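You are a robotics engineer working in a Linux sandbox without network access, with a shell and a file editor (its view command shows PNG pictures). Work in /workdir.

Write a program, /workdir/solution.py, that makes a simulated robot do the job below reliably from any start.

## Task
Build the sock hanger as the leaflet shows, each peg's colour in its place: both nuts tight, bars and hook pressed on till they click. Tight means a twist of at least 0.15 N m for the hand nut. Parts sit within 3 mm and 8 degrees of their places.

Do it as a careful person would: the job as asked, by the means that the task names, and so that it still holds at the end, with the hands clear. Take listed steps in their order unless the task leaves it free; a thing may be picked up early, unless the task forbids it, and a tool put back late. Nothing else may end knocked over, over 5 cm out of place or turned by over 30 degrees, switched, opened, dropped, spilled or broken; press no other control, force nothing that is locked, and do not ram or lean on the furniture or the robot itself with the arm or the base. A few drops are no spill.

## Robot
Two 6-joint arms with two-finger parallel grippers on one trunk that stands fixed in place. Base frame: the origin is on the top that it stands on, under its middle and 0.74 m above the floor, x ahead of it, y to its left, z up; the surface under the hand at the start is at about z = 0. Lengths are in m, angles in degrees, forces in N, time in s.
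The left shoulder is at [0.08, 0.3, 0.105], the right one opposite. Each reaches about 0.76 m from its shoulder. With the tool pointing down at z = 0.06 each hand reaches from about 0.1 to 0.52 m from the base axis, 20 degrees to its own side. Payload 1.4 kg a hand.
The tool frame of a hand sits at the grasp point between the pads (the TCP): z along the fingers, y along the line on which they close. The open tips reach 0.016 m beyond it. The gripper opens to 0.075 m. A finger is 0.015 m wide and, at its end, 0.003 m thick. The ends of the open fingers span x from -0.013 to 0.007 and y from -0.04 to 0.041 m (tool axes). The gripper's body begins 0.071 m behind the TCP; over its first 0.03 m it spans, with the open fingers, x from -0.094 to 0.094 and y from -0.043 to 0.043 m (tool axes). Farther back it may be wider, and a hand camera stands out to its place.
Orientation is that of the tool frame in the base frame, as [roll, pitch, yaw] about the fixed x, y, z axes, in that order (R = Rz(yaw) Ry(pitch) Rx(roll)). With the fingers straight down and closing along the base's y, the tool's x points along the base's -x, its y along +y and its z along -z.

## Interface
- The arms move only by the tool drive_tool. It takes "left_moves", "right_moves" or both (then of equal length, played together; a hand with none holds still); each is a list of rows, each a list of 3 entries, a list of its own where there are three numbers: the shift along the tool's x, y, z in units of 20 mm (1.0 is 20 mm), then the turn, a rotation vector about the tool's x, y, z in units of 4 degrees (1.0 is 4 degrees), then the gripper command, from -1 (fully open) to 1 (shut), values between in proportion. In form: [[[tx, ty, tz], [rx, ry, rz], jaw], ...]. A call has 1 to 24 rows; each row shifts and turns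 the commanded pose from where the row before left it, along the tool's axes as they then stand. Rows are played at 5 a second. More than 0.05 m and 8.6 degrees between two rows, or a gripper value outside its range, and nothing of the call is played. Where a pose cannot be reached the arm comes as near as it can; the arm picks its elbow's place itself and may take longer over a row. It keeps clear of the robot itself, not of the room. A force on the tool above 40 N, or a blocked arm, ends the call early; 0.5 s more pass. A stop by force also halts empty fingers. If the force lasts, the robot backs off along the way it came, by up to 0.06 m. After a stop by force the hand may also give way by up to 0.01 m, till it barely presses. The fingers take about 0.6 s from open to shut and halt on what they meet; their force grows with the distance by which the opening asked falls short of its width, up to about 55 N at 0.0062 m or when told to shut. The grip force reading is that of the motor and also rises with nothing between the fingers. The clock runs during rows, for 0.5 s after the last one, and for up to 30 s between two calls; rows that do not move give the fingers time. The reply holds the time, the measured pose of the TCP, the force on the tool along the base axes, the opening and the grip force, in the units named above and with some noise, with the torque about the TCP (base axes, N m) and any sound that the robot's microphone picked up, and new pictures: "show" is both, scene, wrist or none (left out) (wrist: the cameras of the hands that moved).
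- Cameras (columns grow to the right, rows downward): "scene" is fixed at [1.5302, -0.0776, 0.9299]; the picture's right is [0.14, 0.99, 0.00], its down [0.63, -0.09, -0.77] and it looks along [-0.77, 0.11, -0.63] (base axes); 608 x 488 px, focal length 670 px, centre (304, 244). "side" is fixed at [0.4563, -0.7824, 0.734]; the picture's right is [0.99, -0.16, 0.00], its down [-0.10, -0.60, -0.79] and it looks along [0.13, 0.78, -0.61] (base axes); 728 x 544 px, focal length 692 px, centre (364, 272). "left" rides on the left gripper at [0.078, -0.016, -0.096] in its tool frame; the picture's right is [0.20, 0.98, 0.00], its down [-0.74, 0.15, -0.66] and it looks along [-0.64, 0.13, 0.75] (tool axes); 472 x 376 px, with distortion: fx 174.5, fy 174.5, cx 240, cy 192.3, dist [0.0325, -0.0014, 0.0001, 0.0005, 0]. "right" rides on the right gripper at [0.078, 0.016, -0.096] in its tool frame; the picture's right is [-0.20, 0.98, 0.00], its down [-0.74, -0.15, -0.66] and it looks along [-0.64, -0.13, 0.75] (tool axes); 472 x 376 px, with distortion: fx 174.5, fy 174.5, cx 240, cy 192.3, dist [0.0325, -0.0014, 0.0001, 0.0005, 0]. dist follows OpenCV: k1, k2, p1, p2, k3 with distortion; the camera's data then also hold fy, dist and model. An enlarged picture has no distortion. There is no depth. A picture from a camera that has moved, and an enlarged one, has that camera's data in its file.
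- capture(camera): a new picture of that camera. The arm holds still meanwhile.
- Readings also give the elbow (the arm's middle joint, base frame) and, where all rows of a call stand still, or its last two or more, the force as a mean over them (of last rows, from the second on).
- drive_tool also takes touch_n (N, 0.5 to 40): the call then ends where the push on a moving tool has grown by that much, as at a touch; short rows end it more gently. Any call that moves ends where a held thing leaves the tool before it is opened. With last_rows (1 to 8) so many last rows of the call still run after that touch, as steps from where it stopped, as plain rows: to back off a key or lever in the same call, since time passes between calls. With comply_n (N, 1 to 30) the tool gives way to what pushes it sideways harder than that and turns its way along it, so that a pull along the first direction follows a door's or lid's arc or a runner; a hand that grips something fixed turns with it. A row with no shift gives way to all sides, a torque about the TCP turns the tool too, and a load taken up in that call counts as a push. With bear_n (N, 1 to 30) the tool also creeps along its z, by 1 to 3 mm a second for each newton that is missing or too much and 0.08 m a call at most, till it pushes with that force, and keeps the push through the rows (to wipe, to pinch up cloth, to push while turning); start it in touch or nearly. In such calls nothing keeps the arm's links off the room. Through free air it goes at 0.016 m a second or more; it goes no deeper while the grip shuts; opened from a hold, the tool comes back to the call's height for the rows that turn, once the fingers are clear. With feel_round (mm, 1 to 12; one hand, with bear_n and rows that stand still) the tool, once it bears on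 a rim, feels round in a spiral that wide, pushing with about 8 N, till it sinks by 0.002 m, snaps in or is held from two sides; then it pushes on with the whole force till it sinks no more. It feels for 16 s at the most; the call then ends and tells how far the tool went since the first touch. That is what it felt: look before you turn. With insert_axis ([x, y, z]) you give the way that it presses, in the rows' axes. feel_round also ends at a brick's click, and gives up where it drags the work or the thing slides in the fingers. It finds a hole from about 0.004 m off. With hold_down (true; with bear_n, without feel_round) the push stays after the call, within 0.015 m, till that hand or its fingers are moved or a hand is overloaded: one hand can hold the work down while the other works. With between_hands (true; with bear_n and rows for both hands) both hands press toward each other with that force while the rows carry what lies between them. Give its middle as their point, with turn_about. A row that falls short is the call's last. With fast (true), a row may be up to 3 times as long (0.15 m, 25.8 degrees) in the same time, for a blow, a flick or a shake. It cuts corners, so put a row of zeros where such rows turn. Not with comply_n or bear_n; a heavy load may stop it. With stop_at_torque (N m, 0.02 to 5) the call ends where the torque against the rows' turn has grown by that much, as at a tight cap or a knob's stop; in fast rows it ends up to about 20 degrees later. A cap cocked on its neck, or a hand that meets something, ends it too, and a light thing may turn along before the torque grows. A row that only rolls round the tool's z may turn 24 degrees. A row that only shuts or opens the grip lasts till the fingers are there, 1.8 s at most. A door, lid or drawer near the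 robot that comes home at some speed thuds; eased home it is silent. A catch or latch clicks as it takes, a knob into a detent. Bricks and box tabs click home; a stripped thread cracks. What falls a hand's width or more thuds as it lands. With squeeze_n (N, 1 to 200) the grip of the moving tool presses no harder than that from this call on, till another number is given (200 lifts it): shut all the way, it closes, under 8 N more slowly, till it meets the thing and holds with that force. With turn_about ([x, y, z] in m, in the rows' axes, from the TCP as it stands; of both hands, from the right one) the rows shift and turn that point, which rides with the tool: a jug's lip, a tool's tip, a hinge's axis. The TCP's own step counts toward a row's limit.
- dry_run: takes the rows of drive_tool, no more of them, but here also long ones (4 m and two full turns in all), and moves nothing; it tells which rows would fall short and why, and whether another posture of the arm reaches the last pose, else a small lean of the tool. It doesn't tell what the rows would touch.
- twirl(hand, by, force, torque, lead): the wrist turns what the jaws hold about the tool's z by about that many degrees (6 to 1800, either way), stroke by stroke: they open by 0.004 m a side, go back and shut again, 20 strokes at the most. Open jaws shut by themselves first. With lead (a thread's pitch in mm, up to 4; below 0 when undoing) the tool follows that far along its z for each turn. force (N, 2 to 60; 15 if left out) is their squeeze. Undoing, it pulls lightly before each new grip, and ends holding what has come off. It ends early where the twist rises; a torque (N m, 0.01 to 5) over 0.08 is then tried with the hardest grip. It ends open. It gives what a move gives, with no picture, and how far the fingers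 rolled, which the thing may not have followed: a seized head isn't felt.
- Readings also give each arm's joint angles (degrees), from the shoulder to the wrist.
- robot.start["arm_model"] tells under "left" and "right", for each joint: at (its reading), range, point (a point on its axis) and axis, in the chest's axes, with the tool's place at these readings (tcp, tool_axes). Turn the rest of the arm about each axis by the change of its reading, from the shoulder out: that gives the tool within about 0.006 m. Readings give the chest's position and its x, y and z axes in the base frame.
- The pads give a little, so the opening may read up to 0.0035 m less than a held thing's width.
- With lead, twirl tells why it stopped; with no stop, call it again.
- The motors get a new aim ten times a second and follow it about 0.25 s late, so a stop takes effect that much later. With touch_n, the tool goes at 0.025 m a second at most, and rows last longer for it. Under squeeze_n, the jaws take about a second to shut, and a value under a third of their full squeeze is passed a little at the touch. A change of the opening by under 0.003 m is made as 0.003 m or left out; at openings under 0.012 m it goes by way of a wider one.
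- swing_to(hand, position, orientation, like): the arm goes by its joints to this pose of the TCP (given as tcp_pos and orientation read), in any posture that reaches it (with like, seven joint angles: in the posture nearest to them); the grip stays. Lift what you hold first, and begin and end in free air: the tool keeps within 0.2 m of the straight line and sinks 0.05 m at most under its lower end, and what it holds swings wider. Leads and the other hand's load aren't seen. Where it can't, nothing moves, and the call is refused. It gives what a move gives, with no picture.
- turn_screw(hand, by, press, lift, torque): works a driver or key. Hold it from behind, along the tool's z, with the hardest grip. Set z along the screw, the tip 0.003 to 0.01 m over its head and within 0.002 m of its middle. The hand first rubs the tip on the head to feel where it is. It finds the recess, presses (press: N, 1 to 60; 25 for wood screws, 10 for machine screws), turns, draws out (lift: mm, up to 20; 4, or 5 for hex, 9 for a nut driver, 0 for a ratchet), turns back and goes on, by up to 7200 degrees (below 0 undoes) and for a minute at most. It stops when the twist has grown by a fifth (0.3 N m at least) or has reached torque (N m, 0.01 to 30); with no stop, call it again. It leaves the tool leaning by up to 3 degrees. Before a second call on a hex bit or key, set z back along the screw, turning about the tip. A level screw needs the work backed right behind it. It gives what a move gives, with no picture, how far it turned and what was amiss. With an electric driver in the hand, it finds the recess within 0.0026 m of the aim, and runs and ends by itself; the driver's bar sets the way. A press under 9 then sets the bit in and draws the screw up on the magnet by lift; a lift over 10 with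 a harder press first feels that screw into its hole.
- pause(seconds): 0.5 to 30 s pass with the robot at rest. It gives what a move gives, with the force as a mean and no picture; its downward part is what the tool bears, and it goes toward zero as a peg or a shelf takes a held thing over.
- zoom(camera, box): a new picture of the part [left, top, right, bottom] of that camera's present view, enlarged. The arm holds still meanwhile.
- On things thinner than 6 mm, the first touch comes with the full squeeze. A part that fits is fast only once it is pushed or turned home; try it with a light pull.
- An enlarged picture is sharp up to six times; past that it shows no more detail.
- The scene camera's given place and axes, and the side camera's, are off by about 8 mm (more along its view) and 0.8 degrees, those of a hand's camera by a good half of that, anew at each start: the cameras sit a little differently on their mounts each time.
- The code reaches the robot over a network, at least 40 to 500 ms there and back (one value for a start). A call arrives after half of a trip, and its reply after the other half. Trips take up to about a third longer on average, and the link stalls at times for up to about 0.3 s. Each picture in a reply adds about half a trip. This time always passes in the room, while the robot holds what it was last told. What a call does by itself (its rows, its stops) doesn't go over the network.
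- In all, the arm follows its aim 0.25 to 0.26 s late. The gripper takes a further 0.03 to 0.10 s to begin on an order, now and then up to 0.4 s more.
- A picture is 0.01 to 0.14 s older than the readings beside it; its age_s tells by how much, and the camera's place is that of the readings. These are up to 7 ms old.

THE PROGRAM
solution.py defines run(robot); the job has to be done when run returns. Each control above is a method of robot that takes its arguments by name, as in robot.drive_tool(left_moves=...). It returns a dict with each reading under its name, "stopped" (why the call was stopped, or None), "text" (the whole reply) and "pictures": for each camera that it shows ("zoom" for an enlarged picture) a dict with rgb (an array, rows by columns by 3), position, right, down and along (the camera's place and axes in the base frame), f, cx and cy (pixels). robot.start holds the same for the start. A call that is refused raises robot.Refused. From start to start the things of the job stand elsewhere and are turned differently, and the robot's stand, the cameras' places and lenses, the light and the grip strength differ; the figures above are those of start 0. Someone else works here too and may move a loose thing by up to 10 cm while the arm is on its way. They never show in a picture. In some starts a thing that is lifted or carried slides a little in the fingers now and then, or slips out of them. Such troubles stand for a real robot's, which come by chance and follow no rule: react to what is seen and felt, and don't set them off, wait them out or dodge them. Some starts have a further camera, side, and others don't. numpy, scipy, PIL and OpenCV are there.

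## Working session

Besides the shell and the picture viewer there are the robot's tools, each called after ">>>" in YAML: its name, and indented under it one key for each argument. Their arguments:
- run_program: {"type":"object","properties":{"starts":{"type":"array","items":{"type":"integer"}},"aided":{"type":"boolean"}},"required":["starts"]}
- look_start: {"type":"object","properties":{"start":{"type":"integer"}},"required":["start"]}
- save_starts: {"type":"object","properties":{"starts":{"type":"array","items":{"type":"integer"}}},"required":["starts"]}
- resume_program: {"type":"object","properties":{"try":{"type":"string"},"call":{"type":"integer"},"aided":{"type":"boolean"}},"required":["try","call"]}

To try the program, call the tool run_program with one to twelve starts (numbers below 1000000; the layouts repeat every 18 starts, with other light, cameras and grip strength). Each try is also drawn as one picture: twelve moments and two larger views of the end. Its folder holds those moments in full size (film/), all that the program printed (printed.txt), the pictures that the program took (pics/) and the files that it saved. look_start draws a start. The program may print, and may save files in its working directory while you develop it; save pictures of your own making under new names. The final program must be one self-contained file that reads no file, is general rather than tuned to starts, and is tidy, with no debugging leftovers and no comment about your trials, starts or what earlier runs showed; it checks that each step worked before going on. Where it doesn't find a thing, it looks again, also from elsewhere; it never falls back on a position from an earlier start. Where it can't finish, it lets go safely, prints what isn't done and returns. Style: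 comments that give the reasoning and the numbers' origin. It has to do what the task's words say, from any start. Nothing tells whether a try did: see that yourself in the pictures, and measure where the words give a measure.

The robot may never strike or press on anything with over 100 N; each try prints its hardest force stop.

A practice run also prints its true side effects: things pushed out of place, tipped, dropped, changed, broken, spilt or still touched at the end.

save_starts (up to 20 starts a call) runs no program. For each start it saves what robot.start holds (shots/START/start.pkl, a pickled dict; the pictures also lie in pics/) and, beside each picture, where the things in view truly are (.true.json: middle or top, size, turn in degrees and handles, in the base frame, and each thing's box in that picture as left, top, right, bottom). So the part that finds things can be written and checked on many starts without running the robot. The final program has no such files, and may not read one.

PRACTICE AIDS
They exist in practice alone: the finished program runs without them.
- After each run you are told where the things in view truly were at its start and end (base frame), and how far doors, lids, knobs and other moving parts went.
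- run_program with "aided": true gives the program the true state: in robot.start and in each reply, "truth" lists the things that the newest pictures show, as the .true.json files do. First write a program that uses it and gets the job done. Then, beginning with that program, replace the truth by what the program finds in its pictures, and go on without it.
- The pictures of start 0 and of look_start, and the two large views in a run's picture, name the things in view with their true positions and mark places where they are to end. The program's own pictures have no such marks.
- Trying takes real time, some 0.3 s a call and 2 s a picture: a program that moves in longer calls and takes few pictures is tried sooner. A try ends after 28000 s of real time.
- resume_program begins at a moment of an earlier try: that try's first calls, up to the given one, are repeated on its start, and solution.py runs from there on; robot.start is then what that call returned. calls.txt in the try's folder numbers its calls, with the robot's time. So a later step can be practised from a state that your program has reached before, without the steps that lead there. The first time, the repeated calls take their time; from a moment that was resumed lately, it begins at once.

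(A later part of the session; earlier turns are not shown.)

>>> run_program:
  starts: [0,1,3,4,6,7,11,12,15,16,17,8]

```text
start 0: the program ran to its end; ended at 1500 s after 1233 calls; force stops 0; side effects: none; picture: runs/045_start0/film.png
truly, at the start (base frame, m): hanging peg middle [0.387, 0.187, 0.055], turned 135.0 degrees; hanging peg middle [0.29, 0.089, 0.055], turned 135.0 degrees; hanging peg middle [0.324, 0.185, 0.055], turned 135.0 degrees; hanging peg middle [0.42, 0.219, 0.055], turned 135.0 degrees; hanging peg middle [0.322, 0.122, 0.055], turned 135.0 degrees; hanging peg middle [0.356, 0.218, 0.055], turned 135.0 degrees; hanging peg middle [0.259, 0.12, 0.055], turned 135.0 degrees; hanging peg middle [0.355, 0.154, 0.055], turned 135.0 degrees; hanging peg middle [0.389, 0.25, 0.055], turned 135.0 degrees; hanging peg middle [0.291, 0.153, 0.055], turned 135.0 degrees; hanger post middle [0.318, 0.269, 0.038], turned -135.0 degrees; cross bar middle [0.761, -0.252, 0.027], turned 135.0 degrees; cross bar middle [0.732, -0.223, 0.027], turned 135.0 degrees; cross bar middle [0.703, -0.194, 0.027], turned 135.0 degrees; cross bar middle [0.674, -0.165, 0.027], turned 135.0 degrees; hand nut middle [0.608, 0.042, 0.019], turned 135.0 degrees
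truly, at the end (base frame, m): hanging peg middle [0.477, 0.144, 0.081], turned 135.0 degrees; hanging peg middle [0.549, -0.163, 0.081], turned 134.0 degrees; hanging peg middle [0.667, -0.049, 0.081], turned 134.0 degrees; hanging peg middle [0.361, 0.029, 0.081], turned 135.0 degrees; hanging peg middle [0.511, -0.124, 0.081], turned 135.0 degrees; hanging peg middle [0.399, -0.01, 0.081], turned 134.0 degrees; hanging peg middle [0.628, -0.009, 0.081], turned 135.0 degrees; hanging peg middle [0.517, 0.105, 0.081], turned 134.0 degrees; hanging peg middle [0.395, 0.112, 0.067], turned 135.0 degrees; hanging peg middle [0.633, -0.131, 0.067], turned 133.0 degrees; hanger post middle [0.514, -0.009, 0.117], turned -45.0 degrees; cross bar middle [0.608, -0.106, 0.095], turned 134.0 degrees; cross bar middle [0.57, -0.067, 0.095], turned 135.0 degrees; cross bar middle [0.458, 0.048, 0.095], turned 134.0 degrees; cross bar middle [0.419, 0.087, 0.095], turned 135.0 degrees; hand nut middle [0.487, 0.018, 0.106], turned 148.0 degrees
the yellow slipped from the fingers
[1233 1499s] checkpoint end
[1233 1499s] cpu 1

start 1: the program ran to its end; ended at 1713 s after 1111 calls; force stops 0; side effects: none; picture: runs/045_start1/film.png
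truly, at the start (base frame, m): hanging peg middle [0.387, 0.187, 0.055], turned 135.0 degrees; hanging peg middle [0.29, 0.089, 0.055], turned 135.0 degrees; hanging peg middle [0.324, 0.185, 0.055], turned 135.0 degrees; hanging peg middle [0.42, 0.219, 0.055], turned 135.0 degrees; hanging peg middle [0.322, 0.122, 0.055], turned 135.0 degrees; hanging peg middle [0.356, 0.218, 0.055], turned 135.0 degrees; hanging peg middle [0.259, 0.12, 0.055], turned 135.0 degrees; hanging peg middle [0.355, 0.154, 0.055], turned 135.0 degrees; hanging peg middle [0.389, 0.25, 0.055], turned 135.0 degrees; hanging peg middle [0.291, 0.153, 0.055], turned 135.0 degrees; hanger post middle [0.318, 0.269, 0.038], turned -135.0 degrees; cross bar middle [0.761, -0.252, 0.027], turned 135.0 degrees; cross bar middle [0.732, -0.223, 0.027], turned 135.0 degrees; cross bar middle [0.703, -0.194, 0.027], turned 135.0 degrees; cross bar middle [0.674, -0.165, 0.027], turned 135.0 degrees; hand nut middle [0.608, 0.042, 0.019], turned 135.0 degrees
truly, at the end (base frame, m): hanging peg middle [0.473, 0.148, 0.081], turned 135.0 degrees; hanging peg middle [0.546, -0.161, 0.081], turned 135.0 degrees; hanging peg middle [0.663, -0.046, 0.081], turned 135.0 degrees; hanging peg middle [0.358, 0.031, 0.081], turned 135.0 degrees; hanging peg middle [0.396, -0.007, 0.081], turned 134.0 degrees; hanging peg middle [0.625, -0.007, 0.081], turned 134.0 degrees; hanging peg middle [0.508, -0.122, 0.081], turned 134.0 degrees; hanging peg middle [0.513, 0.107, 0.081], turned 134.0 degrees; hanging peg middle [0.391, 0.114, 0.067], turned 134.0 degrees; hanging peg middle [0.629, -0.128, 0.067], turned 135.0 degrees; hanger post middle [0.51, -0.006, 0.117], turned 135.0 degrees; cross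 bar middle [0.605, -0.103, 0.095], turned 135.0 degrees; cross bar middle [0.566, -0.064, 0.095], turned 134.0 degrees; cross bar middle [0.454, 0.05, 0.095], turned 134.0 degrees; cross bar middle [0.416, 0.089, 0.095], turned 135.0 degrees; hand nut middle [0.484, 0.02, 0.106], turned 144.0 degrees
[1111 1710s] checkpoint end
[1111 1710s] cpu 1

start 3: the program ran to its end; ended at 1392 s after 1041 calls; force stops 0; side effects: none; picture: runs/045_start3/film.png
truly, at the start (base frame, m): hanging peg middle [0.387, 0.187, 0.055], turned 135.0 degrees; hanging peg middle [0.29, 0.089, 0.055], turned 135.0 degrees; hanging peg middle [0.324, 0.185, 0.055], turned 135.0 degrees; hanging peg middle [0.42, 0.219, 0.055], turned 135.0 degrees; hanging peg middle [0.322, 0.122, 0.055], turned 135.0 degrees; hanging peg middle [0.356, 0.218, 0.055], turned 135.0 degrees; hanging peg middle [0.259, 0.12, 0.055], turned 135.0 degrees; hanging peg middle [0.355, 0.154, 0.055], turned 135.0 degrees; hanging peg middle [0.389, 0.25, 0.055], turned 135.0 degrees; hanging peg middle [0.291, 0.153, 0.055], turned 135.0 degrees; hanger post middle [0.318, 0.269, 0.038], turned -135.0 degrees; cross bar middle [0.761, -0.252, 0.027], turned 135.0 degrees; cross bar middle [0.732, -0.223, 0.027], turned 135.0 degrees; cross bar middle [0.703, -0.194, 0.027], turned 135.0 degrees; cross bar middle [0.674, -0.165, 0.027], turned 135.0 degrees; hand nut middle [0.608, 0.042, 0.019], turned 135.0 degrees
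truly, at the end (base frame, m): hanging peg middle [0.475, 0.143, 0.081], turned 135.0 degrees; hanging peg middle [0.547, -0.164, 0.081], turned 134.0 degrees; hanging peg middle [0.665, -0.05, 0.081], turned 134.0 degrees; hanging peg middle [0.36, 0.027, 0.081], turned 135.0 degrees; hanging peg middle [0.508, -0.126, 0.081], turned 135.0 degrees; hanging peg middle [0.397, -0.011, 0.081], turned 134.0 degrees; hanging peg middle [0.626, -0.011, 0.081], turned 134.0 degrees; hanging peg middle [0.514, 0.103, 0.081], turned 134.0 degrees; hanging peg middle [0.392, 0.11, 0.067], turned 134.0 degrees; hanging peg middle [0.63, -0.133, 0.067], turned 134.0 degrees; hanger post middle [0.512, -0.01, 0.117], turned -46.0 degrees; cross bar middle [0.606, -0.108, 0.095], turned 134.0 degrees; cross bar middle [0.568, -0.068, 0.095], turned 134.0 degrees; cross bar middle [0.456, 0.046, 0.095], turned 134.0 degrees; cross bar middle [0.417, 0.085, 0.095], turned 135.0 degrees; hand nut middle [0.485, 0.016, 0.106], turned 150.0 degrees
the leaflet is not where it was
the leaflet is not where it was
the leaflet is not where it was
[1041 1392s] leaflet 0.553030303030303
[1041 1392s] Traceback (most recent call last):
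  File "solution.py", line 2784, in run
    try: fn(rb)
         ~~^^^^
  File "solution.py", line 2870, in main
    stages(c)
    ~~~~~~^^^
  File "solution.py", line 2866, in stages
    if n not in skip: t=time.process_time(); f(); checkpoint(c,n); say('cpu',round(time.process_time()-t))
                                             ~^^
  File "solution.py", line 2573, in return_leaflet
    self.move_leaflet([self.leaflet_home, self.leaflet_home @ shift(y=-0.09) @ straighter @ shift(y=0.09)])
    ~~~~~~~~~~~~~~~~~^^^^^^^^^^^^^^^^^^^^^^^^^^^^^^^^^^^^^^^^^^^^^^^^^^^^^^^^^^^^^^^^^^^^^^^^^^^^^^^^^^^^^^
  File "solution.py", line 2555, in move_leaflet
    raise Trouble('the leaflet could not be moved')
<run_path>.Trouble: the leaflet could not be moved

start 4: the program ran to its end; ended at 1554 s after 1090 calls; force stops 0; side effects: none; picture: runs/045_start4/film.png
truly, at the start (base frame, m): hanging peg middle [0.387, 0.187, 0.055], turned 135.0 degrees; hanging peg middle [0.29, 0.089, 0.055], turned 135.0 degrees; hanging peg middle [0.324, 0.185, 0.055], turned 135.0 degrees; hanging peg middle [0.42, 0.219, 0.055], turned 135.0 degrees; hanging peg middle [0.322, 0.122, 0.055], turned 135.0 degrees; hanging peg middle [0.356, 0.218, 0.055], turned 135.0 degrees; hanging peg middle [0.259, 0.12, 0.055], turned 135.0 degrees; hanging peg middle [0.355, 0.154, 0.055], turned 135.0 degrees; hanging peg middle [0.389, 0.25, 0.055], turned 135.0 degrees; hanging peg middle [0.291, 0.153, 0.055], turned 135.0 degrees; hanger post middle [0.318, 0.269, 0.038], turned -135.0 degrees; cross bar middle [0.761, -0.252, 0.027], turned 135.0 degrees; cross bar middle [0.732, -0.223, 0.027], turned 135.0 degrees; cross bar middle [0.703, -0.194, 0.027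], turned 135.0 degrees; cross bar middle [0.674, -0.165, 0.027], turned 135.0 degrees; hand nut middle [0.608, 0.042, 0.019], turned 135.0 degrees
truly, at the end (base frame, m): hanging peg middle [0.358, 0.031, 0.081], turned 134.0 degrees; hanging peg middle [0.548, -0.162, 0.081], turned 135.0 degrees; hanging peg middle [0.665, -0.045, 0.081], turned 135.0 degrees; hanging peg middle [0.476, 0.147, 0.081], turned 135.0 degrees; hanging peg middle [0.509, -0.122, 0.081], turned 134.0 degrees; hanging peg middle [0.397, -0.008, 0.081], turned 134.0 degrees; hanging peg middle [0.626, -0.007, 0.081], turned 135.0 degrees; hanging peg middle [0.515, 0.107, 0.081], turned 134.0 degrees; hanging peg middle [0.392, 0.114, 0.067], turned 135.0 degrees; hanging peg middle [0.63, -0.128, 0.067], turned 134.0 degrees; hanger post middle [0.512, -0.006, 0.117], turned 134.0 degrees; cross bar middle [0.606, -0.103, 0.095], turned 135.0 degrees; cross bar middle [0.568, -0.064, 0.095], turned 134.0 degrees; cross bar middle [0.456, 0.05, 0.095], turned 134.0 degrees; cross bar middle [0.417, 0.089, 0.095], turned 135.0 degrees; hand nut middle [0.485, 0.02, 0.106], turned 137.0 degrees
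the blue is not where it was
the blue is not where it was
[1090 1553s] checkpoint end
[1090 1553s] cpu 1

start 6: the program ran to its end; ended at 1780 s after 1244 calls; force stops 0; side effects: none; picture: runs/045_start6/film.png
truly, at the start (base frame, m): hanging peg middle [0.387, 0.187, 0.055], turned 135.0 degrees; hanging peg middle [0.29, 0.089, 0.055], turned 135.0 degrees; hanging peg middle [0.324, 0.185, 0.055], turned 135.0 degrees; hanging peg middle [0.42, 0.219, 0.055], turned 135.0 degrees; hanging peg middle [0.322, 0.122, 0.055], turned 135.0 degrees; hanging peg middle [0.356, 0.218, 0.055], turned 135.0 degrees; hanging peg middle [0.259, 0.12, 0.055], turned 135.0 degrees; hanging peg middle [0.355, 0.154, 0.055], turned 135.0 degrees; hanging peg middle [0.389, 0.25, 0.055], turned 135.0 degrees; hanging peg middle [0.291, 0.153, 0.055], turned 135.0 degrees; hanger post middle [0.318, 0.269, 0.038], turned -135.0 degrees; cross bar middle [0.761, -0.252, 0.027], turned 135.0 degrees; cross bar middle [0.732, -0.223, 0.027], turned 135.0 degrees; cross bar middle [0.703, -0.194, 0.027], turned 135.0 degrees; cross bar middle [0.674, -0.165, 0.027], turned 135.0 degrees; hand nut middle [0.608, 0.042, 0.019], turned 135.0 degrees
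truly, at the end (base frame, m): hanging peg middle [0.479, 0.143, 0.081], turned 134.0 degrees; hanging peg middle [0.548, -0.164, 0.081], turned 133.0 degrees; hanging peg middle [0.667, -0.051, 0.081], turned 133.0 degrees; hanging peg middle [0.361, 0.029, 0.081], turned 134.0 degrees; hanging peg middle [0.517, 0.104, 0.081], turned 134.0 degrees; hanging peg middle [0.629, -0.012, 0.081], turned 134.0 degrees; hanging peg middle [0.509, -0.125, 0.081], turned 134.0 degrees; hanging peg middle [0.398, -0.01, 0.081], turned 134.0 degrees; hanging peg middle [0.395, 0.112, 0.067], turned 134.0 degrees; hanging peg middle [0.632, -0.132, 0.067], turned 135.0 degrees; hanger post middle [0.513, -0.011, 0.117], turned -46.0 degrees; cross bar middle [0.607, -0.107, 0.095], turned 134.0 degrees; cross bar middle [0.569, -0.068, 0.095], turned 134.0 degrees; cross bar middle [0.419, 0.086, 0.095], turned 134.0 degrees; cross bar middle [0.458, 0.047, 0.095], turned 134.0 degrees; hand nut middle [0.487, 0.017, 0.106], turned 151.0 degrees
the bar is not where it was
the left arm would not move (it found no way there; nothing moved)
the left arm would not move (it found no way there; nothing moved)
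the left arm would not move (it found no way there; nothing moved)
the left arm would not move (it found no way there; nothing moved)
[1240 1778s] checkpoint end
[1240 1778s] cpu 1

start 7: the program ran to its end; ended at 1427 s after 1076 calls; force stops 0; side effects: none; picture: runs/045_start7/film.png
truly, at the start (base frame, m): hanging peg middle [0.387, 0.187, 0.055], turned 135.0 degrees; hanging peg middle [0.29, 0.089, 0.055], turned 135.0 degrees; hanging peg middle [0.324, 0.185, 0.055], turned 135.0 degrees; hanging peg middle [0.42, 0.219, 0.055], turned 135.0 degrees; hanging peg middle [0.322, 0.122, 0.055], turned 135.0 degrees; hanging peg middle [0.356, 0.218, 0.055], turned 135.0 degrees; hanging peg middle [0.259, 0.12, 0.055], turned 135.0 degrees; hanging peg middle [0.355, 0.154, 0.055], turned 135.0 degrees; hanging peg middle [0.389, 0.25, 0.055], turned 135.0 degrees; hanging peg middle [0.291, 0.153, 0.055], turned 135.0 degrees; hanger post middle [0.318, 0.269, 0.038], turned -135.0 degrees; cross bar middle [0.761, -0.252, 0.027], turned 135.0 degrees; cross bar middle [0.732, -0.223, 0.027], turned 135.0 degrees; cross bar middle [0.703, -0.194, 0.027], turned 135.0 degrees; cross bar middle [0.674, -0.165, 0.027], turned 135.0 degrees; hand nut middle [0.608, 0.042, 0.019], turned 135.0 degrees
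truly, at the end (base frame, m): hanging peg middle [0.477, 0.147, 0.081], turned 135.0 degrees; hanging peg middle [0.549, -0.161, 0.081], turned 134.0 degrees; hanging peg middle [0.667, -0.046, 0.081], turned 134.0 degrees; hanging peg middle [0.361, 0.031, 0.081], turned 135.0 degrees; hanging peg middle [0.399, -0.007, 0.081], turned 135.0 degrees; hanging peg middle [0.629, -0.008, 0.081], turned 134.0 degrees; hanging peg middle [0.51, -0.12, 0.081], turned 133.0 degrees; hanging peg middle [0.517, 0.107, 0.081], turned 134.0 degrees; hanging peg middle [0.394, 0.114, 0.067], turned 135.0 degrees; hanging peg middle [0.632, -0.129, 0.067], turned 135.0 degrees; hanger post middle [0.513, -0.007, 0.117], turned 134.0 degrees; cross bar middle [0.608, -0.103, 0.095], turned 134.0 degrees; cross bar middle [0.57, -0.064, 0.095], turned 133.0 degrees; cross bar middle [0.458, 0.05, 0.095], turned 134.0 degrees; cross bar middle [0.419, 0.089, 0.095], turned 135.0 degrees; hand nut middle [0.487, 0.02, 0.106], turned 160.0 degrees
the nut is not where it was
[1076 1426s] checkpoint end
[1076 1426s] cpu 1

start 11: the program ran to its end; ended at 1600 s after 1108 calls; force stops 0; side effects: none; picture: runs/045_start11/film.png
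truly, at the start (base frame, m): hanging peg middle [0.388, 0.187, 0.055], turned 135.0 degrees; hanging peg middle [0.29, 0.089, 0.055], turned 135.0 degrees; hanging peg middle [0.324, 0.185, 0.055], turned 135.0 degrees; hanging peg middle [0.42, 0.219, 0.055], turned 135.0 degrees; hanging peg middle [0.322, 0.122, 0.055], turned 135.0 degrees; hanging peg middle [0.356, 0.218, 0.055], turned 135.0 degrees; hanging peg middle [0.259, 0.12, 0.055], turned 135.0 degrees; hanging peg middle [0.355, 0.154, 0.055], turned 135.0 degrees; hanging peg middle [0.389, 0.25, 0.055], turned 135.0 degrees; hanging peg middle [0.291, 0.153, 0.055], turned 135.0 degrees; hanger post middle [0.318, 0.269, 0.038], turned -135.0 degrees; cross bar middle [0.761, -0.252, 0.027], turned 135.0 degrees; cross bar middle [0.732, -0.223, 0.027], turned 135.0 degrees; cross bar middle [0.703, -0.194, 0.027], turned 135.0 degrees; cross bar middle [0.674, -0.165, 0.027], turned 135.0 degrees; hand nut middle [0.608, 0.042, 0.019], turned 135.0 degrees
truly, at the end (base frame, m): hanging peg middle [0.478, 0.145, 0.081], turned 135.0 degrees; hanging peg middle [0.548, -0.164, 0.081], turned 134.0 degrees; hanging peg middle [0.666, -0.05, 0.081], turned 134.0 degrees; hanging peg middle [0.361, 0.029, 0.081], turned 135.0 degrees; hanging peg middle [0.517, 0.105, 0.081], turned 134.0 degrees; hanging peg middle [0.628, -0.01, 0.081], turned 134.0 degrees; hanging peg middle [0.51, -0.125, 0.081], turned 134.0 degrees; hanging peg middle [0.399, -0.009, 0.081], turned 134.0 degrees; hanging peg middle [0.395, 0.113, 0.067], turned 134.0 degrees; hanging peg middle [0.632, -0.132, 0.067], turned 134.0 degrees; hanger post middle [0.513, -0.01, 0.117], turned 135.0 degrees; cross bar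 middle [0.607, -0.107, 0.095], turned 134.0 degrees; cross bar middle [0.569, -0.067, 0.095], turned 134.0 degrees; cross bar middle [0.458, 0.048, 0.095], turned 134.0 degrees; cross bar middle [0.42, 0.087, 0.095], turned 135.0 degrees; hand nut middle [0.487, 0.017, 0.106], turned 124.0 degrees
[1108 1598s] checkpoint end
[1108 1598s] cpu 1

start 12: the program ran to its end; ended at 1460 s after 1063 calls; force stops 0; side effects: none; picture: runs/045_start12/film.png
truly, at the start (base frame, m): hanging peg middle [0.387, 0.187, 0.055], turned 135.0 degrees; hanging peg middle [0.29, 0.089, 0.055], turned 135.0 degrees; hanging peg middle [0.324, 0.185, 0.055], turned 135.0 degrees; hanging peg middle [0.42, 0.219, 0.055], turned 135.0 degrees; hanging peg middle [0.322, 0.122, 0.055], turned 135.0 degrees; hanging peg middle [0.356, 0.218, 0.055], turned 135.0 degrees; hanging peg middle [0.259, 0.12, 0.055], turned 135.0 degrees; hanging peg middle [0.355, 0.154, 0.055], turned 135.0 degrees; hanging peg middle [0.389, 0.25, 0.055], turned 135.0 degrees; hanging peg middle [0.291, 0.153, 0.055], turned 135.0 degrees; hanger post middle [0.318, 0.269, 0.038], turned -135.0 degrees; cross bar middle [0.761, -0.252, 0.027], turned 135.0 degrees; cross bar middle [0.732, -0.223, 0.027], turned 135.0 degrees; cross bar middle [0.703, -0.194, 0.027], turned 135.0 degrees; cross bar middle [0.674, -0.165, 0.027], turned 135.0 degrees; hand nut middle [0.608, 0.042, 0.019], turned 135.0 degrees
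truly, at the end (base frame, m): hanging peg middle [0.479, 0.145, 0.081], turned 134.0 degrees; hanging peg middle [0.546, -0.163, 0.081], turned 133.0 degrees; hanging peg middle [0.666, -0.051, 0.081], turned 133.0 degrees; hanging peg middle [0.361, 0.03, 0.081], turned 134.0 degrees; hanging peg middle [0.518, 0.104, 0.081], turned 133.0 degrees; hanging peg middle [0.628, -0.012, 0.081], turned 131.0 degrees; hanging peg middle [0.508, -0.124, 0.081], turned 133.0 degrees; hanging peg middle [0.398, -0.008, 0.081], turned 133.0 degrees; hanging peg middle [0.396, 0.113, 0.067], turned 134.0 degrees; hanging peg middle [0.631, -0.133, 0.067], turned 133.0 degrees; hanger post middle [0.513, -0.01, 0.117], turned -46.0 degrees; cross bar middle [0.606, -0.108, 0.095], turned 133.0 degrees; cross bar middle [0.568, -0.068, 0.095], turned 133.0 degrees; cross bar middle [0.458, 0.048, 0.095], turned 133.0 degrees; cross bar middle [0.42, 0.088, 0.095], turned 134.0 degrees; hand nut middle [0.487, 0.018, 0.106], turned 141.0 degrees
[1063 1459s] checkpoint end
[1063 1459s] cpu 1

start 15: the program ran to its end; ended at 1485 s after 1050 calls; force stops 0; side effects: none; picture: runs/045_start15/film.png
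truly, at the start (base frame, m): hanging peg middle [0.387, 0.187, 0.055], turned 135.0 degrees; hanging peg middle [0.29, 0.089, 0.055], turned 135.0 degrees; hanging peg middle [0.324, 0.185, 0.055], turned 135.0 degrees; hanging peg middle [0.42, 0.219, 0.055], turned 135.0 degrees; hanging peg middle [0.322, 0.122, 0.055], turned 135.0 degrees; hanging peg middle [0.356, 0.218, 0.055], turned 135.0 degrees; hanging peg middle [0.259, 0.12, 0.055], turned 135.0 degrees; hanging peg middle [0.355, 0.154, 0.055], turned 135.0 degrees; hanging peg middle [0.389, 0.25, 0.055], turned 135.0 degrees; hanging peg middle [0.291, 0.153, 0.055], turned 135.0 degrees; hanger post middle [0.318, 0.269, 0.038], turned -135.0 degrees; cross bar middle [0.761, -0.252, 0.027], turned 135.0 degrees; cross bar middle [0.732, -0.223, 0.027], turned 135.0 degrees; cross bar middle [0.703, -0.194, 0.027], turned 135.0 degrees; cross bar middle [0.674, -0.165, 0.027], turned 135.0 degrees; hand nut middle [0.608, 0.042, 0.019], turned 135.0 degrees
truly, at the end (base frame, m): hanging peg middle [0.477, 0.146, 0.081], turned 134.0 degrees; hanging peg middle [0.548, -0.163, 0.081], turned 134.0 degrees; hanging peg middle [0.665, -0.048, 0.081], turned 134.0 degrees; hanging peg middle [0.36, 0.03, 0.081], turned 134.0 degrees; hanging peg middle [0.509, -0.123, 0.081], turned 134.0 degrees; hanging peg middle [0.397, -0.008, 0.081], turned 133.0 degrees; hanging peg middle [0.627, -0.009, 0.081], turned 135.0 degrees; hanging peg middle [0.516, 0.106, 0.081], turned 134.0 degrees; hanging peg middle [0.394, 0.113, 0.067], turned 134.0 degrees; hanging peg middle [0.631, -0.13, 0.067], turned 134.0 degrees; hanger post middle [0.512, -0.008, 0.117], turned 134.0 degrees; cross bar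 middle [0.607, -0.105, 0.095], turned 134.0 degrees; cross bar middle [0.568, -0.066, 0.095], turned 134.0 degrees; cross bar middle [0.457, 0.049, 0.095], turned 134.0 degrees; cross bar middle [0.418, 0.088, 0.095], turned 134.0 degrees; hand nut middle [0.486, 0.019, 0.106], turned 150.0 degrees
[1050 1483s] checkpoint end
[1050 1483s] cpu 1

start 16: the program ran to its end; ended at 1428 s after 1070 calls; force stops 0; side effects: none; picture: runs/045_start16/film.png
truly, at the start (base frame, m): hanging peg middle [0.387, 0.187, 0.055], turned 135.0 degrees; hanging peg middle [0.29, 0.089, 0.055], turned 135.0 degrees; hanging peg middle [0.324, 0.185, 0.055], turned 135.0 degrees; hanging peg middle [0.42, 0.219, 0.055], turned 135.0 degrees; hanging peg middle [0.322, 0.122, 0.055], turned 135.0 degrees; hanging peg middle [0.356, 0.218, 0.055], turned 135.0 degrees; hanging peg middle [0.259, 0.12, 0.055], turned 135.0 degrees; hanging peg middle [0.355, 0.154, 0.055], turned 135.0 degrees; hanging peg middle [0.389, 0.25, 0.055], turned 135.0 degrees; hanging peg middle [0.291, 0.153, 0.055], turned 135.0 degrees; hanger post middle [0.318, 0.269, 0.038], turned -135.0 degrees; cross bar middle [0.761, -0.252, 0.027], turned 135.0 degrees; cross bar middle [0.732, -0.223, 0.027], turned 135.0 degrees; cross bar middle [0.703, -0.194, 0.027], turned 135.0 degrees; cross bar middle [0.674, -0.165, 0.027], turned 135.0 degrees; hand nut middle [0.608, 0.042, 0.019], turned 135.0 degrees
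truly, at the end (base frame, m): hanging peg middle [0.36, 0.031, 0.081], turned 135.0 degrees; hanging peg middle [0.549, -0.162, 0.081], turned 134.0 degrees; hanging peg middle [0.666, -0.046, 0.081], turned 134.0 degrees; hanging peg middle [0.477, 0.147, 0.081], turned 135.0 degrees; hanging peg middle [0.51, -0.122, 0.081], turned 137.0 degrees; hanging peg middle [0.398, -0.007, 0.081], turned 134.0 degrees; hanging peg middle [0.628, -0.007, 0.081], turned 134.0 degrees; hanging peg middle [0.516, 0.107, 0.081], turned 133.0 degrees; hanging peg middle [0.394, 0.114, 0.067], turned 135.0 degrees; hanging peg middle [0.632, -0.129, 0.067], turned 135.0 degrees; hanger post middle [0.513, -0.007, 0.117], turned 134.0 degrees; cross bar middle [0.607, -0.104, 0.095], turned 135.0 degrees; cross bar middle [0.569, -0.064, 0.095], turned 134.0 degrees; cross bar middle [0.457, 0.05, 0.095], turned 134.0 degrees; cross bar middle [0.418, 0.089, 0.095], turned 135.0 degrees; hand nut middle [0.486, 0.02, 0.106], turned 140.0 degrees
no free way for the left arm
[1070 1427s] checkpoint end
[1070 1427s] cpu 1

start 17: the program ran to its end; ended at 1522 s after 1057 calls; force stops 0; side effects: none; picture: runs/045_start17/film.png
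truly, at the start (base frame, m): hanging peg middle [0.387, 0.187, 0.055], turned 135.0 degrees; hanging peg middle [0.29, 0.089, 0.055], turned 135.0 degrees; hanging peg middle [0.324, 0.185, 0.055], turned 135.0 degrees; hanging peg middle [0.42, 0.219, 0.055], turned 135.0 degrees; hanging peg middle [0.322, 0.122, 0.055], turned 135.0 degrees; hanging peg middle [0.356, 0.218, 0.055], turned 135.0 degrees; hanging peg middle [0.259, 0.12, 0.055], turned 135.0 degrees; hanging peg middle [0.355, 0.154, 0.055], turned 135.0 degrees; hanging peg middle [0.389, 0.25, 0.055], turned 135.0 degrees; hanging peg middle [0.291, 0.153, 0.055], turned 135.0 degrees; hanger post middle [0.318, 0.269, 0.038], turned -135.0 degrees; cross bar middle [0.761, -0.252, 0.027], turned 135.0 degrees; cross bar middle [0.732, -0.223, 0.027], turned 135.0 degrees; cross bar middle [0.703, -0.194, 0.027], turned 135.0 degrees; cross bar middle [0.674, -0.165, 0.027], turned 135.0 degrees; hand nut middle [0.608, 0.042, 0.019], turned 135.0 degrees
truly, at the end (base frame, m): hanging peg middle [0.477, 0.147, 0.081], turned 135.0 degrees; hanging peg middle [0.547, -0.16, 0.081], turned 133.0 degrees; hanging peg middle [0.666, -0.048, 0.081], turned 133.0 degrees; hanging peg middle [0.361, 0.032, 0.081], turned 134.0 degrees; hanging peg middle [0.509, -0.122, 0.081], turned 134.0 degrees; hanging peg middle [0.398, -0.007, 0.081], turned 134.0 degrees; hanging peg middle [0.628, -0.008, 0.081], turned 134.0 degrees; hanging peg middle [0.517, 0.107, 0.081], turned 134.0 degrees; hanging peg middle [0.395, 0.114, 0.067], turned 134.0 degrees; hanging peg middle [0.631, -0.13, 0.067], turned 135.0 degrees; hanger post middle [0.513, -0.007, 0.117], turned 135.0 degrees; cross bar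 middle [0.607, -0.104, 0.095], turned 133.0 degrees; cross bar middle [0.569, -0.065, 0.095], turned 134.0 degrees; cross bar middle [0.457, 0.05, 0.095], turned 134.0 degrees; cross bar middle [0.419, 0.09, 0.095], turned 135.0 degrees; hand nut middle [0.487, 0.02, 0.106], turned 125.0 degrees
[1057 1520s] checkpoint end
[1057 1520s] cpu 1

start 8: the program ran to its end; ended at 1679 s after 1103 calls; force stops 0; side effects: none; picture: runs/045_start8/film.png
truly, at the start (base frame, m): hanging peg middle [0.387, 0.187, 0.055], turned 135.0 degrees; hanging peg middle [0.29, 0.089, 0.055], turned 135.0 degrees; hanging peg middle [0.324, 0.185, 0.055], turned 135.0 degrees; hanging peg middle [0.42, 0.219, 0.055], turned 135.0 degrees; hanging peg middle [0.322, 0.122, 0.055], turned 135.0 degrees; hanging peg middle [0.356, 0.218, 0.055], turned 135.0 degrees; hanging peg middle [0.259, 0.12, 0.055], turned 135.0 degrees; hanging peg middle [0.355, 0.154, 0.055], turned 135.0 degrees; hanging peg middle [0.389, 0.25, 0.055], turned 135.0 degrees; hanging peg middle [0.291, 0.153, 0.055], turned 135.0 degrees; hanger post middle [0.318, 0.269, 0.038], turned -135.0 degrees; cross bar middle [0.761, -0.252, 0.027], turned 135.0 degrees; cross bar middle [0.732, -0.223, 0.027], turned 135.0 degrees; cross bar middle [0.703, -0.194, 0.027], turned 135.0 degrees; cross bar middle [0.674, -0.165, 0.027], turned 135.0 degrees; hand nut middle [0.608, 0.042, 0.019], turned 135.0 degrees
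truly, at the end (base frame, m): hanging peg middle [0.476, 0.144, 0.081], turned 134.0 degrees; hanging peg middle [0.546, -0.166, 0.081], turned 135.0 degrees; hanging peg middle [0.664, -0.05, 0.081], turned 134.0 degrees; hanging peg middle [0.359, 0.028, 0.081], turned 134.0 degrees; hanging peg middle [0.507, -0.126, 0.081], turned 134.0 degrees; hanging peg middle [0.396, -0.01, 0.081], turned 133.0 degrees; hanging peg middle [0.626, -0.012, 0.081], turned 134.0 degrees; hanging peg middle [0.515, 0.103, 0.081], turned 134.0 degrees; hanging peg middle [0.393, 0.111, 0.067], turned 134.0 degrees; hanging peg middle [0.63, -0.133, 0.067], turned 134.0 degrees; hanger post middle [0.511, -0.01, 0.117], turned 134.0 degrees; cross bar middle [0.605, -0.108, 0.095], turned 135.0 degrees; cross bar middle [0.566, -0.068, 0.095], turned 134.0 degrees; cross bar middle [0.455, 0.047, 0.095], turned 134.0 degrees; cross bar middle [0.417, 0.086, 0.095], turned 134.0 degrees; hand nut middle [0.485, 0.016, 0.106], turned 157.0 degrees
the jaws did not close on the yellow
no free way for the left arm
[1103 1677s] checkpoint end
[1103 1677s] cpu 1
```

```bash
cd /workdir
cat src/85_job.py
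```

```text
# ---------------------------------------------------------------- the job

def stations(base, goals, entry=0, drops=(0,)):
    """Ends for a part. Letting it go higher up (mm), to slide down the rest, is a last resort."""
    return [Station(base, goal, entry * MM, drop * MM, drop / 7) for goal in goals for drop in drops]


ANY_TURN = range(0, 360, 20)


class Job(Handling):
    # --- the leaflet

    def fit_leaflet(self, cameras, doubt):
        self.leaflet.cov = doubt
        region = cube(apply(self.leaflet.world(), self.leaflet.shape.middle), (0.23, 0.23, 0.16))
        fit = self.fit([(camera, region) for camera in cameras], [self.leaflet], self.things, 2)
        say('leaflet', pose_step(KIT, self.leaflet.world()) * MMD)
        return fit

    def see_leaflet(self, arm, doubt):
        """The hand's camera is so near the board that its view may not fit; then the fixed ones have to do."""
        return any(self.keep(self.fit_leaflet(cameras, doubt), self.leaflet, 0.55)
                   for cameras in (self.fixed + [arm.camera], self.fixed))

    def check_leaflet_held(self, arm):
        """The board is too thin for the jaws' reading to tell, and it may slide in them. The views can't
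        tell that from an error of the arm, so the arm isn't calibrated by them."""
        for doubt in (slid(self.leaflet, 6, 5) + spread(3, 1), spread(20, 8)):
            fit = self.fit_leaflet(self.fixed, doubt)
            T = self.leaflet.world()
            fit.undo()
            if fit.agrees() and fit.shows(self.leaflet, 0.55) and T[2, 3] > 0.008:
                self.leaflet.T = inv(arm.hand.T) @ T
                return
        raise Trouble('the leaflet is not seen in the hand')

    def carry_leaflet(self, arm, hold, goal):
        leaflet = self.leaflet
        self.travel(arm, leaflet.T @ hold.hover, hold.opening)
        if not self.see_leaflet(arm, standing(5, 1)):
            raise Trouble('the leaflet is not where it was')
        start = leaflet.T
        if self.leaflet_home is None:
            self.leaflet_home = start
        arm.slide(start @ hold.reach)
        arm.settle(start @ hold.reach, tries=2)
        arm.set_jaws(0, 200)
        self.attach(arm, leaflet, hold)
        arm.bear(-2.75 * UP, apply(leaflet.T, (0, -0.085, 0.08)))  # its weight, at its centre of mass
        arm.slide(self.carrying(arm, shift(z=0.03) @ start), 0.3, free=False)
        self.check_leaflet_held(arm)
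        self.travel(arm, shift(z=0.06) @ goal @ hold.T, pace=0.6, room=0.025, lean=18 * DEG)
        self.check_leaflet_held(arm)
        arm.slide(self.carrying(arm, shift(z=0.02) @ goal), 0.3)
        arm.slide(self.carrying(arm, shift(z=-0.006) @ goal), 0.2, free=False)
        arm.bear()
        arm.nudge(arm.hand.T, free=False)  # so that the hand doesn't sink on as it opens
        self.detach(arm, ROOM)
        arm.set_jaws(hold.opening)
        leaflet.T = goal.copy()
        arm.slide(arm.hand.T @ inv(hold.T) @ hold.hover)
        if not self.see_leaflet(arm, standing(6, 2)):
            raise Trouble('the leaflet is not where it was left')

    def refind_leaflet(self):
        last, steps = self.leaflet.world(), self.random.standard_normal((60, 3)) * np.linspace(0, 1, 60)[:, None]
        guesses = poses(turns(2, yaw_of(last) + 15 * DEG * steps[:, 2]), (last[:3, 3] + 0.06 * steps) * (1, 1, 0))
        self.things.remove(self.leaflet)
        T = self.find_leaflet(guesses)
        self.leaflet = self.add('leaflet', guesses[0] if T is None else T)
        return T is not None

    def parking(self):
        """Places on the table's corner beside the left arm, with the leaflet's centre of mass 5 cm inside the edges."""
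        return [pose(rot_z(turn * DEG), apply(self.arms[0].base(), (x, y, 0)) * (1, 1, 0)) @ shift(y=0.085)
                for turn, x, y in ((11, 0.152, 0.568), (15, 0.15, 0.575))]

    def move_leaflet(self, goals):
        arm = self.arms[0]
        ends, relays = ([Station(ROOM, T, 0.045, cost=2 * rank) for rank, T in enumerate(Ts)] for Ts in (goals, self.parking()))
        self.rest(self.other(arm))
        for attempt in range(6):
            way = self.plan([self.leaflet], ends, HOLDS['leaflet'], arms=[arm])
            if len(way) == 1:
                way = self.plan([self.leaflet], ends, HOLDS['leaflet'], relays, [arm])
            if len(way) == 1:
                break
            *_, hold, end = way
            try:
                self.carry_leaflet(arm, hold, end.goal)
            except Trouble as trouble:
                print(trouble)
                say('TROUBLE', trouble)
                self.put_down(arm)
                if not self.refind_leaflet():
                    continue
            miss = pose_step(end.goal, self.leaflet.T)
            if end in ends and np.linalg.norm(miss[:2]) < 0.02 and abs(miss[5]) < 6 * DEG:
                return
        raise Trouble('the leaflet could not be moved')

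    # --- the steps

    def read_leaflet(self):
        for camera in self.fixed:
            self.colours = self.read_colours(camera)
            if self.colours:
                return
        raise Trouble('the leaflet can\'t be read')

    def park_leaflet(self):
        """The leaflet stands between the right arm and the tray, so it waits beside the left arm."""
        self.move_leaflet(self.parking())

    def return_leaflet(self):
        """If it stood very askew, at the end of the arm's reach, it is set back a little straighter."""
        straighter = pose(rot_z(-0.5 * yaw_of(inv(self.tray.T) @ self.leaflet_home)))
        self.move_leaflet([self.leaflet_home, self.leaflet_home @ shift(y=-0.09) @ straighter @ shift(y=0.09)])
        self.leaflet_home = None

    def set_out_nuts(self):
        """Once the bars are on, an arm gets at a nut only in the gap between the inner bars, on its own side."""
        nuts = self.named('nut', self.tray)
        for x, y in ((20, 100), (0, -100)):
            nut = min(nuts, key=lambda nut: np.hypot(*(nut.T[:2, 3] / MM - (x, y))))
            nuts.remove(nut)
            if np.hypot(*(nut.T[:2, 3] / MM - (x, y))) > 15:
                self.bring([nut], stations(self.tray, places(x, y, MAT_TOP, ANY_TURN)))

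    def put_bars(self):
        clues = []
        for x in (-0.02, 0.2):
            clues += self.hand_clues(self.arms[1:], apply(self.tray.T, (x, 0, 0.05)), 0.13, clues)
        self.bars = [self.bring(self.named('bar', self.tray), stations(self.spine, places(x, 0, 0), TENON_HEIGHT, [3]))
                     for x in (-TENONS[1], -TENONS[0], TENONS[0], TENONS[1])]

    def press_home(self, team):
        for attempt in range(4):
            try:
                self.press(team, 0.5 * (1 + attempt))
                self.refit_tray()
                for arm, part in team.items():
                    part.T[2, 3] = self.ends[part][0].goal[2, 3] if part in self.fast else part.T[2, 3]
                    part.T[:3, :3] = rot_z(round(yaw_of(part.T) / math.pi) * math.pi)
                    self.check(arm, part)
            except Trouble as trouble:
                print(trouble)
                say('TROUBLE', trouble)
                for part in set(team.values()) - self.fast:
                    self.restore(part)
            if self.fast.issuperset(team.values()):
                return
        raise Trouble('no click was heard')

    def press_bars(self):
        """The spine would tip in its cradle if an outer bar were pressed alone."""
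        left, right = self.arms
        for team in ({right: self.bars[3], left: self.bars[0]}, {right: self.bars[2]}, {right: self.bars[1]}):
            self.press_home(team)

    def put_post(self):
        self.bring(self.named('post', self.tray), stations(self.spine, places(0, 0, 0), STUD_HEIGHT, [1]))

    def tighten(self, nut):
        """Runs a nut down in a light grip, counting the turns, and then twists it in a hard one till the
        wrist feels twice the twist that is asked for. The pads hold about 0.01 N m for each newton."""
        def stud():
            return shift(*apply(self.spine.world(), (math.copysign(STUD * MM, nut.T[0, 3]), 0, 0)))

        stroke, arm = max(((self.stroke(arm, nut, stud()[:3, 3]), arm) for arm in self.arms), key=lambda pair: len(pair[0]))
        if len(stroke) < 8:
            raise Trouble('neither arm can turn the nut')
        to_go, stops, squeeze = (nut.T[2, 3] / MM - PLATE - 0.3) * 2 * math.pi, '', 40  # the pitch is 1 mm
        self.rest(self.other(arm))
        self.travel(arm, arm.hover(stud() @ stroke[0]), NUT_OPENING)
        try:
            for count in range(int(10 * 360 / (3 * len(stroke)))):
                if count % 5 == 0 or stops:
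                    nut.cov, self.spine.cov = spread((0.3, 0.3, 1), 0.3), spine_doubt()
                    self.keep(self.look(arm, cube(nut.world()[:3, 3], 0.06), [nut, self.spine]))
                    say('nut', nut.T[:3, 3] * 1e3, round(to_go / DEG))
                if to_go > 0:
                    turned, _ = self.turn(arm, stud() @ stroke, 15, 1.25)
                else:
                    turned, stopped = self.turn(arm, stud() @ stroke, squeeze, 0.8, stop_at_torque=0.3)
                    stops += 'x' if stopped else '-'
                    squeeze += 5 * (to_go < -200 * DEG and not stopped)
                    if stops.endswith('xx') or stops.count('x') == 3:
                        return self.fast.add(nut)
                to_go -= turned
                nut.T[2, 3] = max(PLATE * MM, nut.T[2, 3] - turned / (2 * math.pi) * MM)
        finally:
            self.back_off(arm, NUT_OPENING)
            self.refit_tray()

    def put_nut(self, side):
        ends = stations(self.spine, places(side * STUD, 0, PLATE, ANY_TURN), STUD_HEIGHT - PLATE, [10])
        nut = self.bring(self.named('nut', self.tray), ends)
        for attempt in range(3):
            try:
                self.tighten(nut)
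            except Trouble as trouble:
                print(trouble)
                say('TROUBLE', trouble)
                self.restore(nut)
            if nut in self.fast:
                return
        raise Trouble('the nut did not get tight')

    def put_pegs(self, group):
        for x, y in EYES[group]:
            base, goals = self.spine, places(x, 0, 0)
            if y:
                base = min(self.bars, key=lambda bar: abs(bar.T[0, 3] - x * MM))
                goals = places(0, y * np.sign(base.T[0, 0]), BEAM)
            self.bring(self.named(self.colours[group], self.tray), stations(base, goals, PEG_LENGTH, (4, 11, 18, 25)))

    def put_hook(self):
        ends = stations(self.spine, places(0, 0, COLUMN_TOP, [0]), POST_TOP - COLUMN_TOP, [5])
        self.press_home({self.arms[0]: self.bring(self.named('hook', self.tray), ends)})

    def clear_hands(self):
        for arm in self.arms:
            self.rest(arm)

    def look_over(self):
        """With the hands clear, makes sure that each part is still in its place."""
        self.clear_hands()
        region = apply(self.spine.world(), cube((0, 0, 0.02), (0.19, 0.1, 0.08)))
        self.spine.cov = spread(0.7, (2.5, 0.2, 0.2))
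        self.keep(self.fit([(camera, region) for camera in self.fixed], [self.spine], self.kit()))
        for part in self.strays([part for part in self.ends if self.spine in part.chain()], region):
            self.restore(part)
        self.clear_hands()

    def give_up(self):
        """Leaves things as tidy as they can be left."""
        for arm in self.arms:
            with contextlib.suppress(Trouble):
                if arm.load is not None:
                    (self.put_down if arm.load is self.leaflet else self.unload)(arm)
        with contextlib.suppress(Trouble):
            if self.leaflet_home is not None:
                self.return_leaflet()
        with contextlib.suppress(Trouble):
            self.clear_hands()

    def steps(self):
        """The leaflet goes back before the hook goes on, as the hook would stand in its way."""
        return [('finding the things', self.survey),
                ('reading the leaflet', self.read_leaflet),
                ('moving the leaflet aside', self.park_leaflet),
                ('setting out the nuts', self.set_out_nuts),
                ('setting the bars on the spine', self.put_bars),
                ('pressing the bars home', self.press_bars),
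                ('setting the post on the studs', self.put_post),
                ('the first nut', lambda: self.put_nut(1)),
                ('the second nut', lambda: self.put_nut(-1)),
                ('the outer bars\' pegs', lambda: self.put_pegs(0)),
                ('the inner bars\' pegs', lambda: self.put_pegs(1)),
                ('the spine\'s pegs', lambda: self.put_pegs(2)),
                ('looking the hanger over', self.look_over),
                ('putting the leaflet back', self.return_leaflet),
                ('the hook', self.put_hook),
                ('the last look', self.look_over)]


def run(robot):
    job = Job(robot)
    steps = job.steps()
    try:
        while steps:
            steps[0][1]()
            steps.pop(0)
        print('The hanger is built.')
    except Exception as trouble:  # whatever it is, the hands are not to be left holding something
        print(f'Stopped, as {trouble}. Not done:', ', '.join(what for what, _ in steps))
        job.give_up()
```

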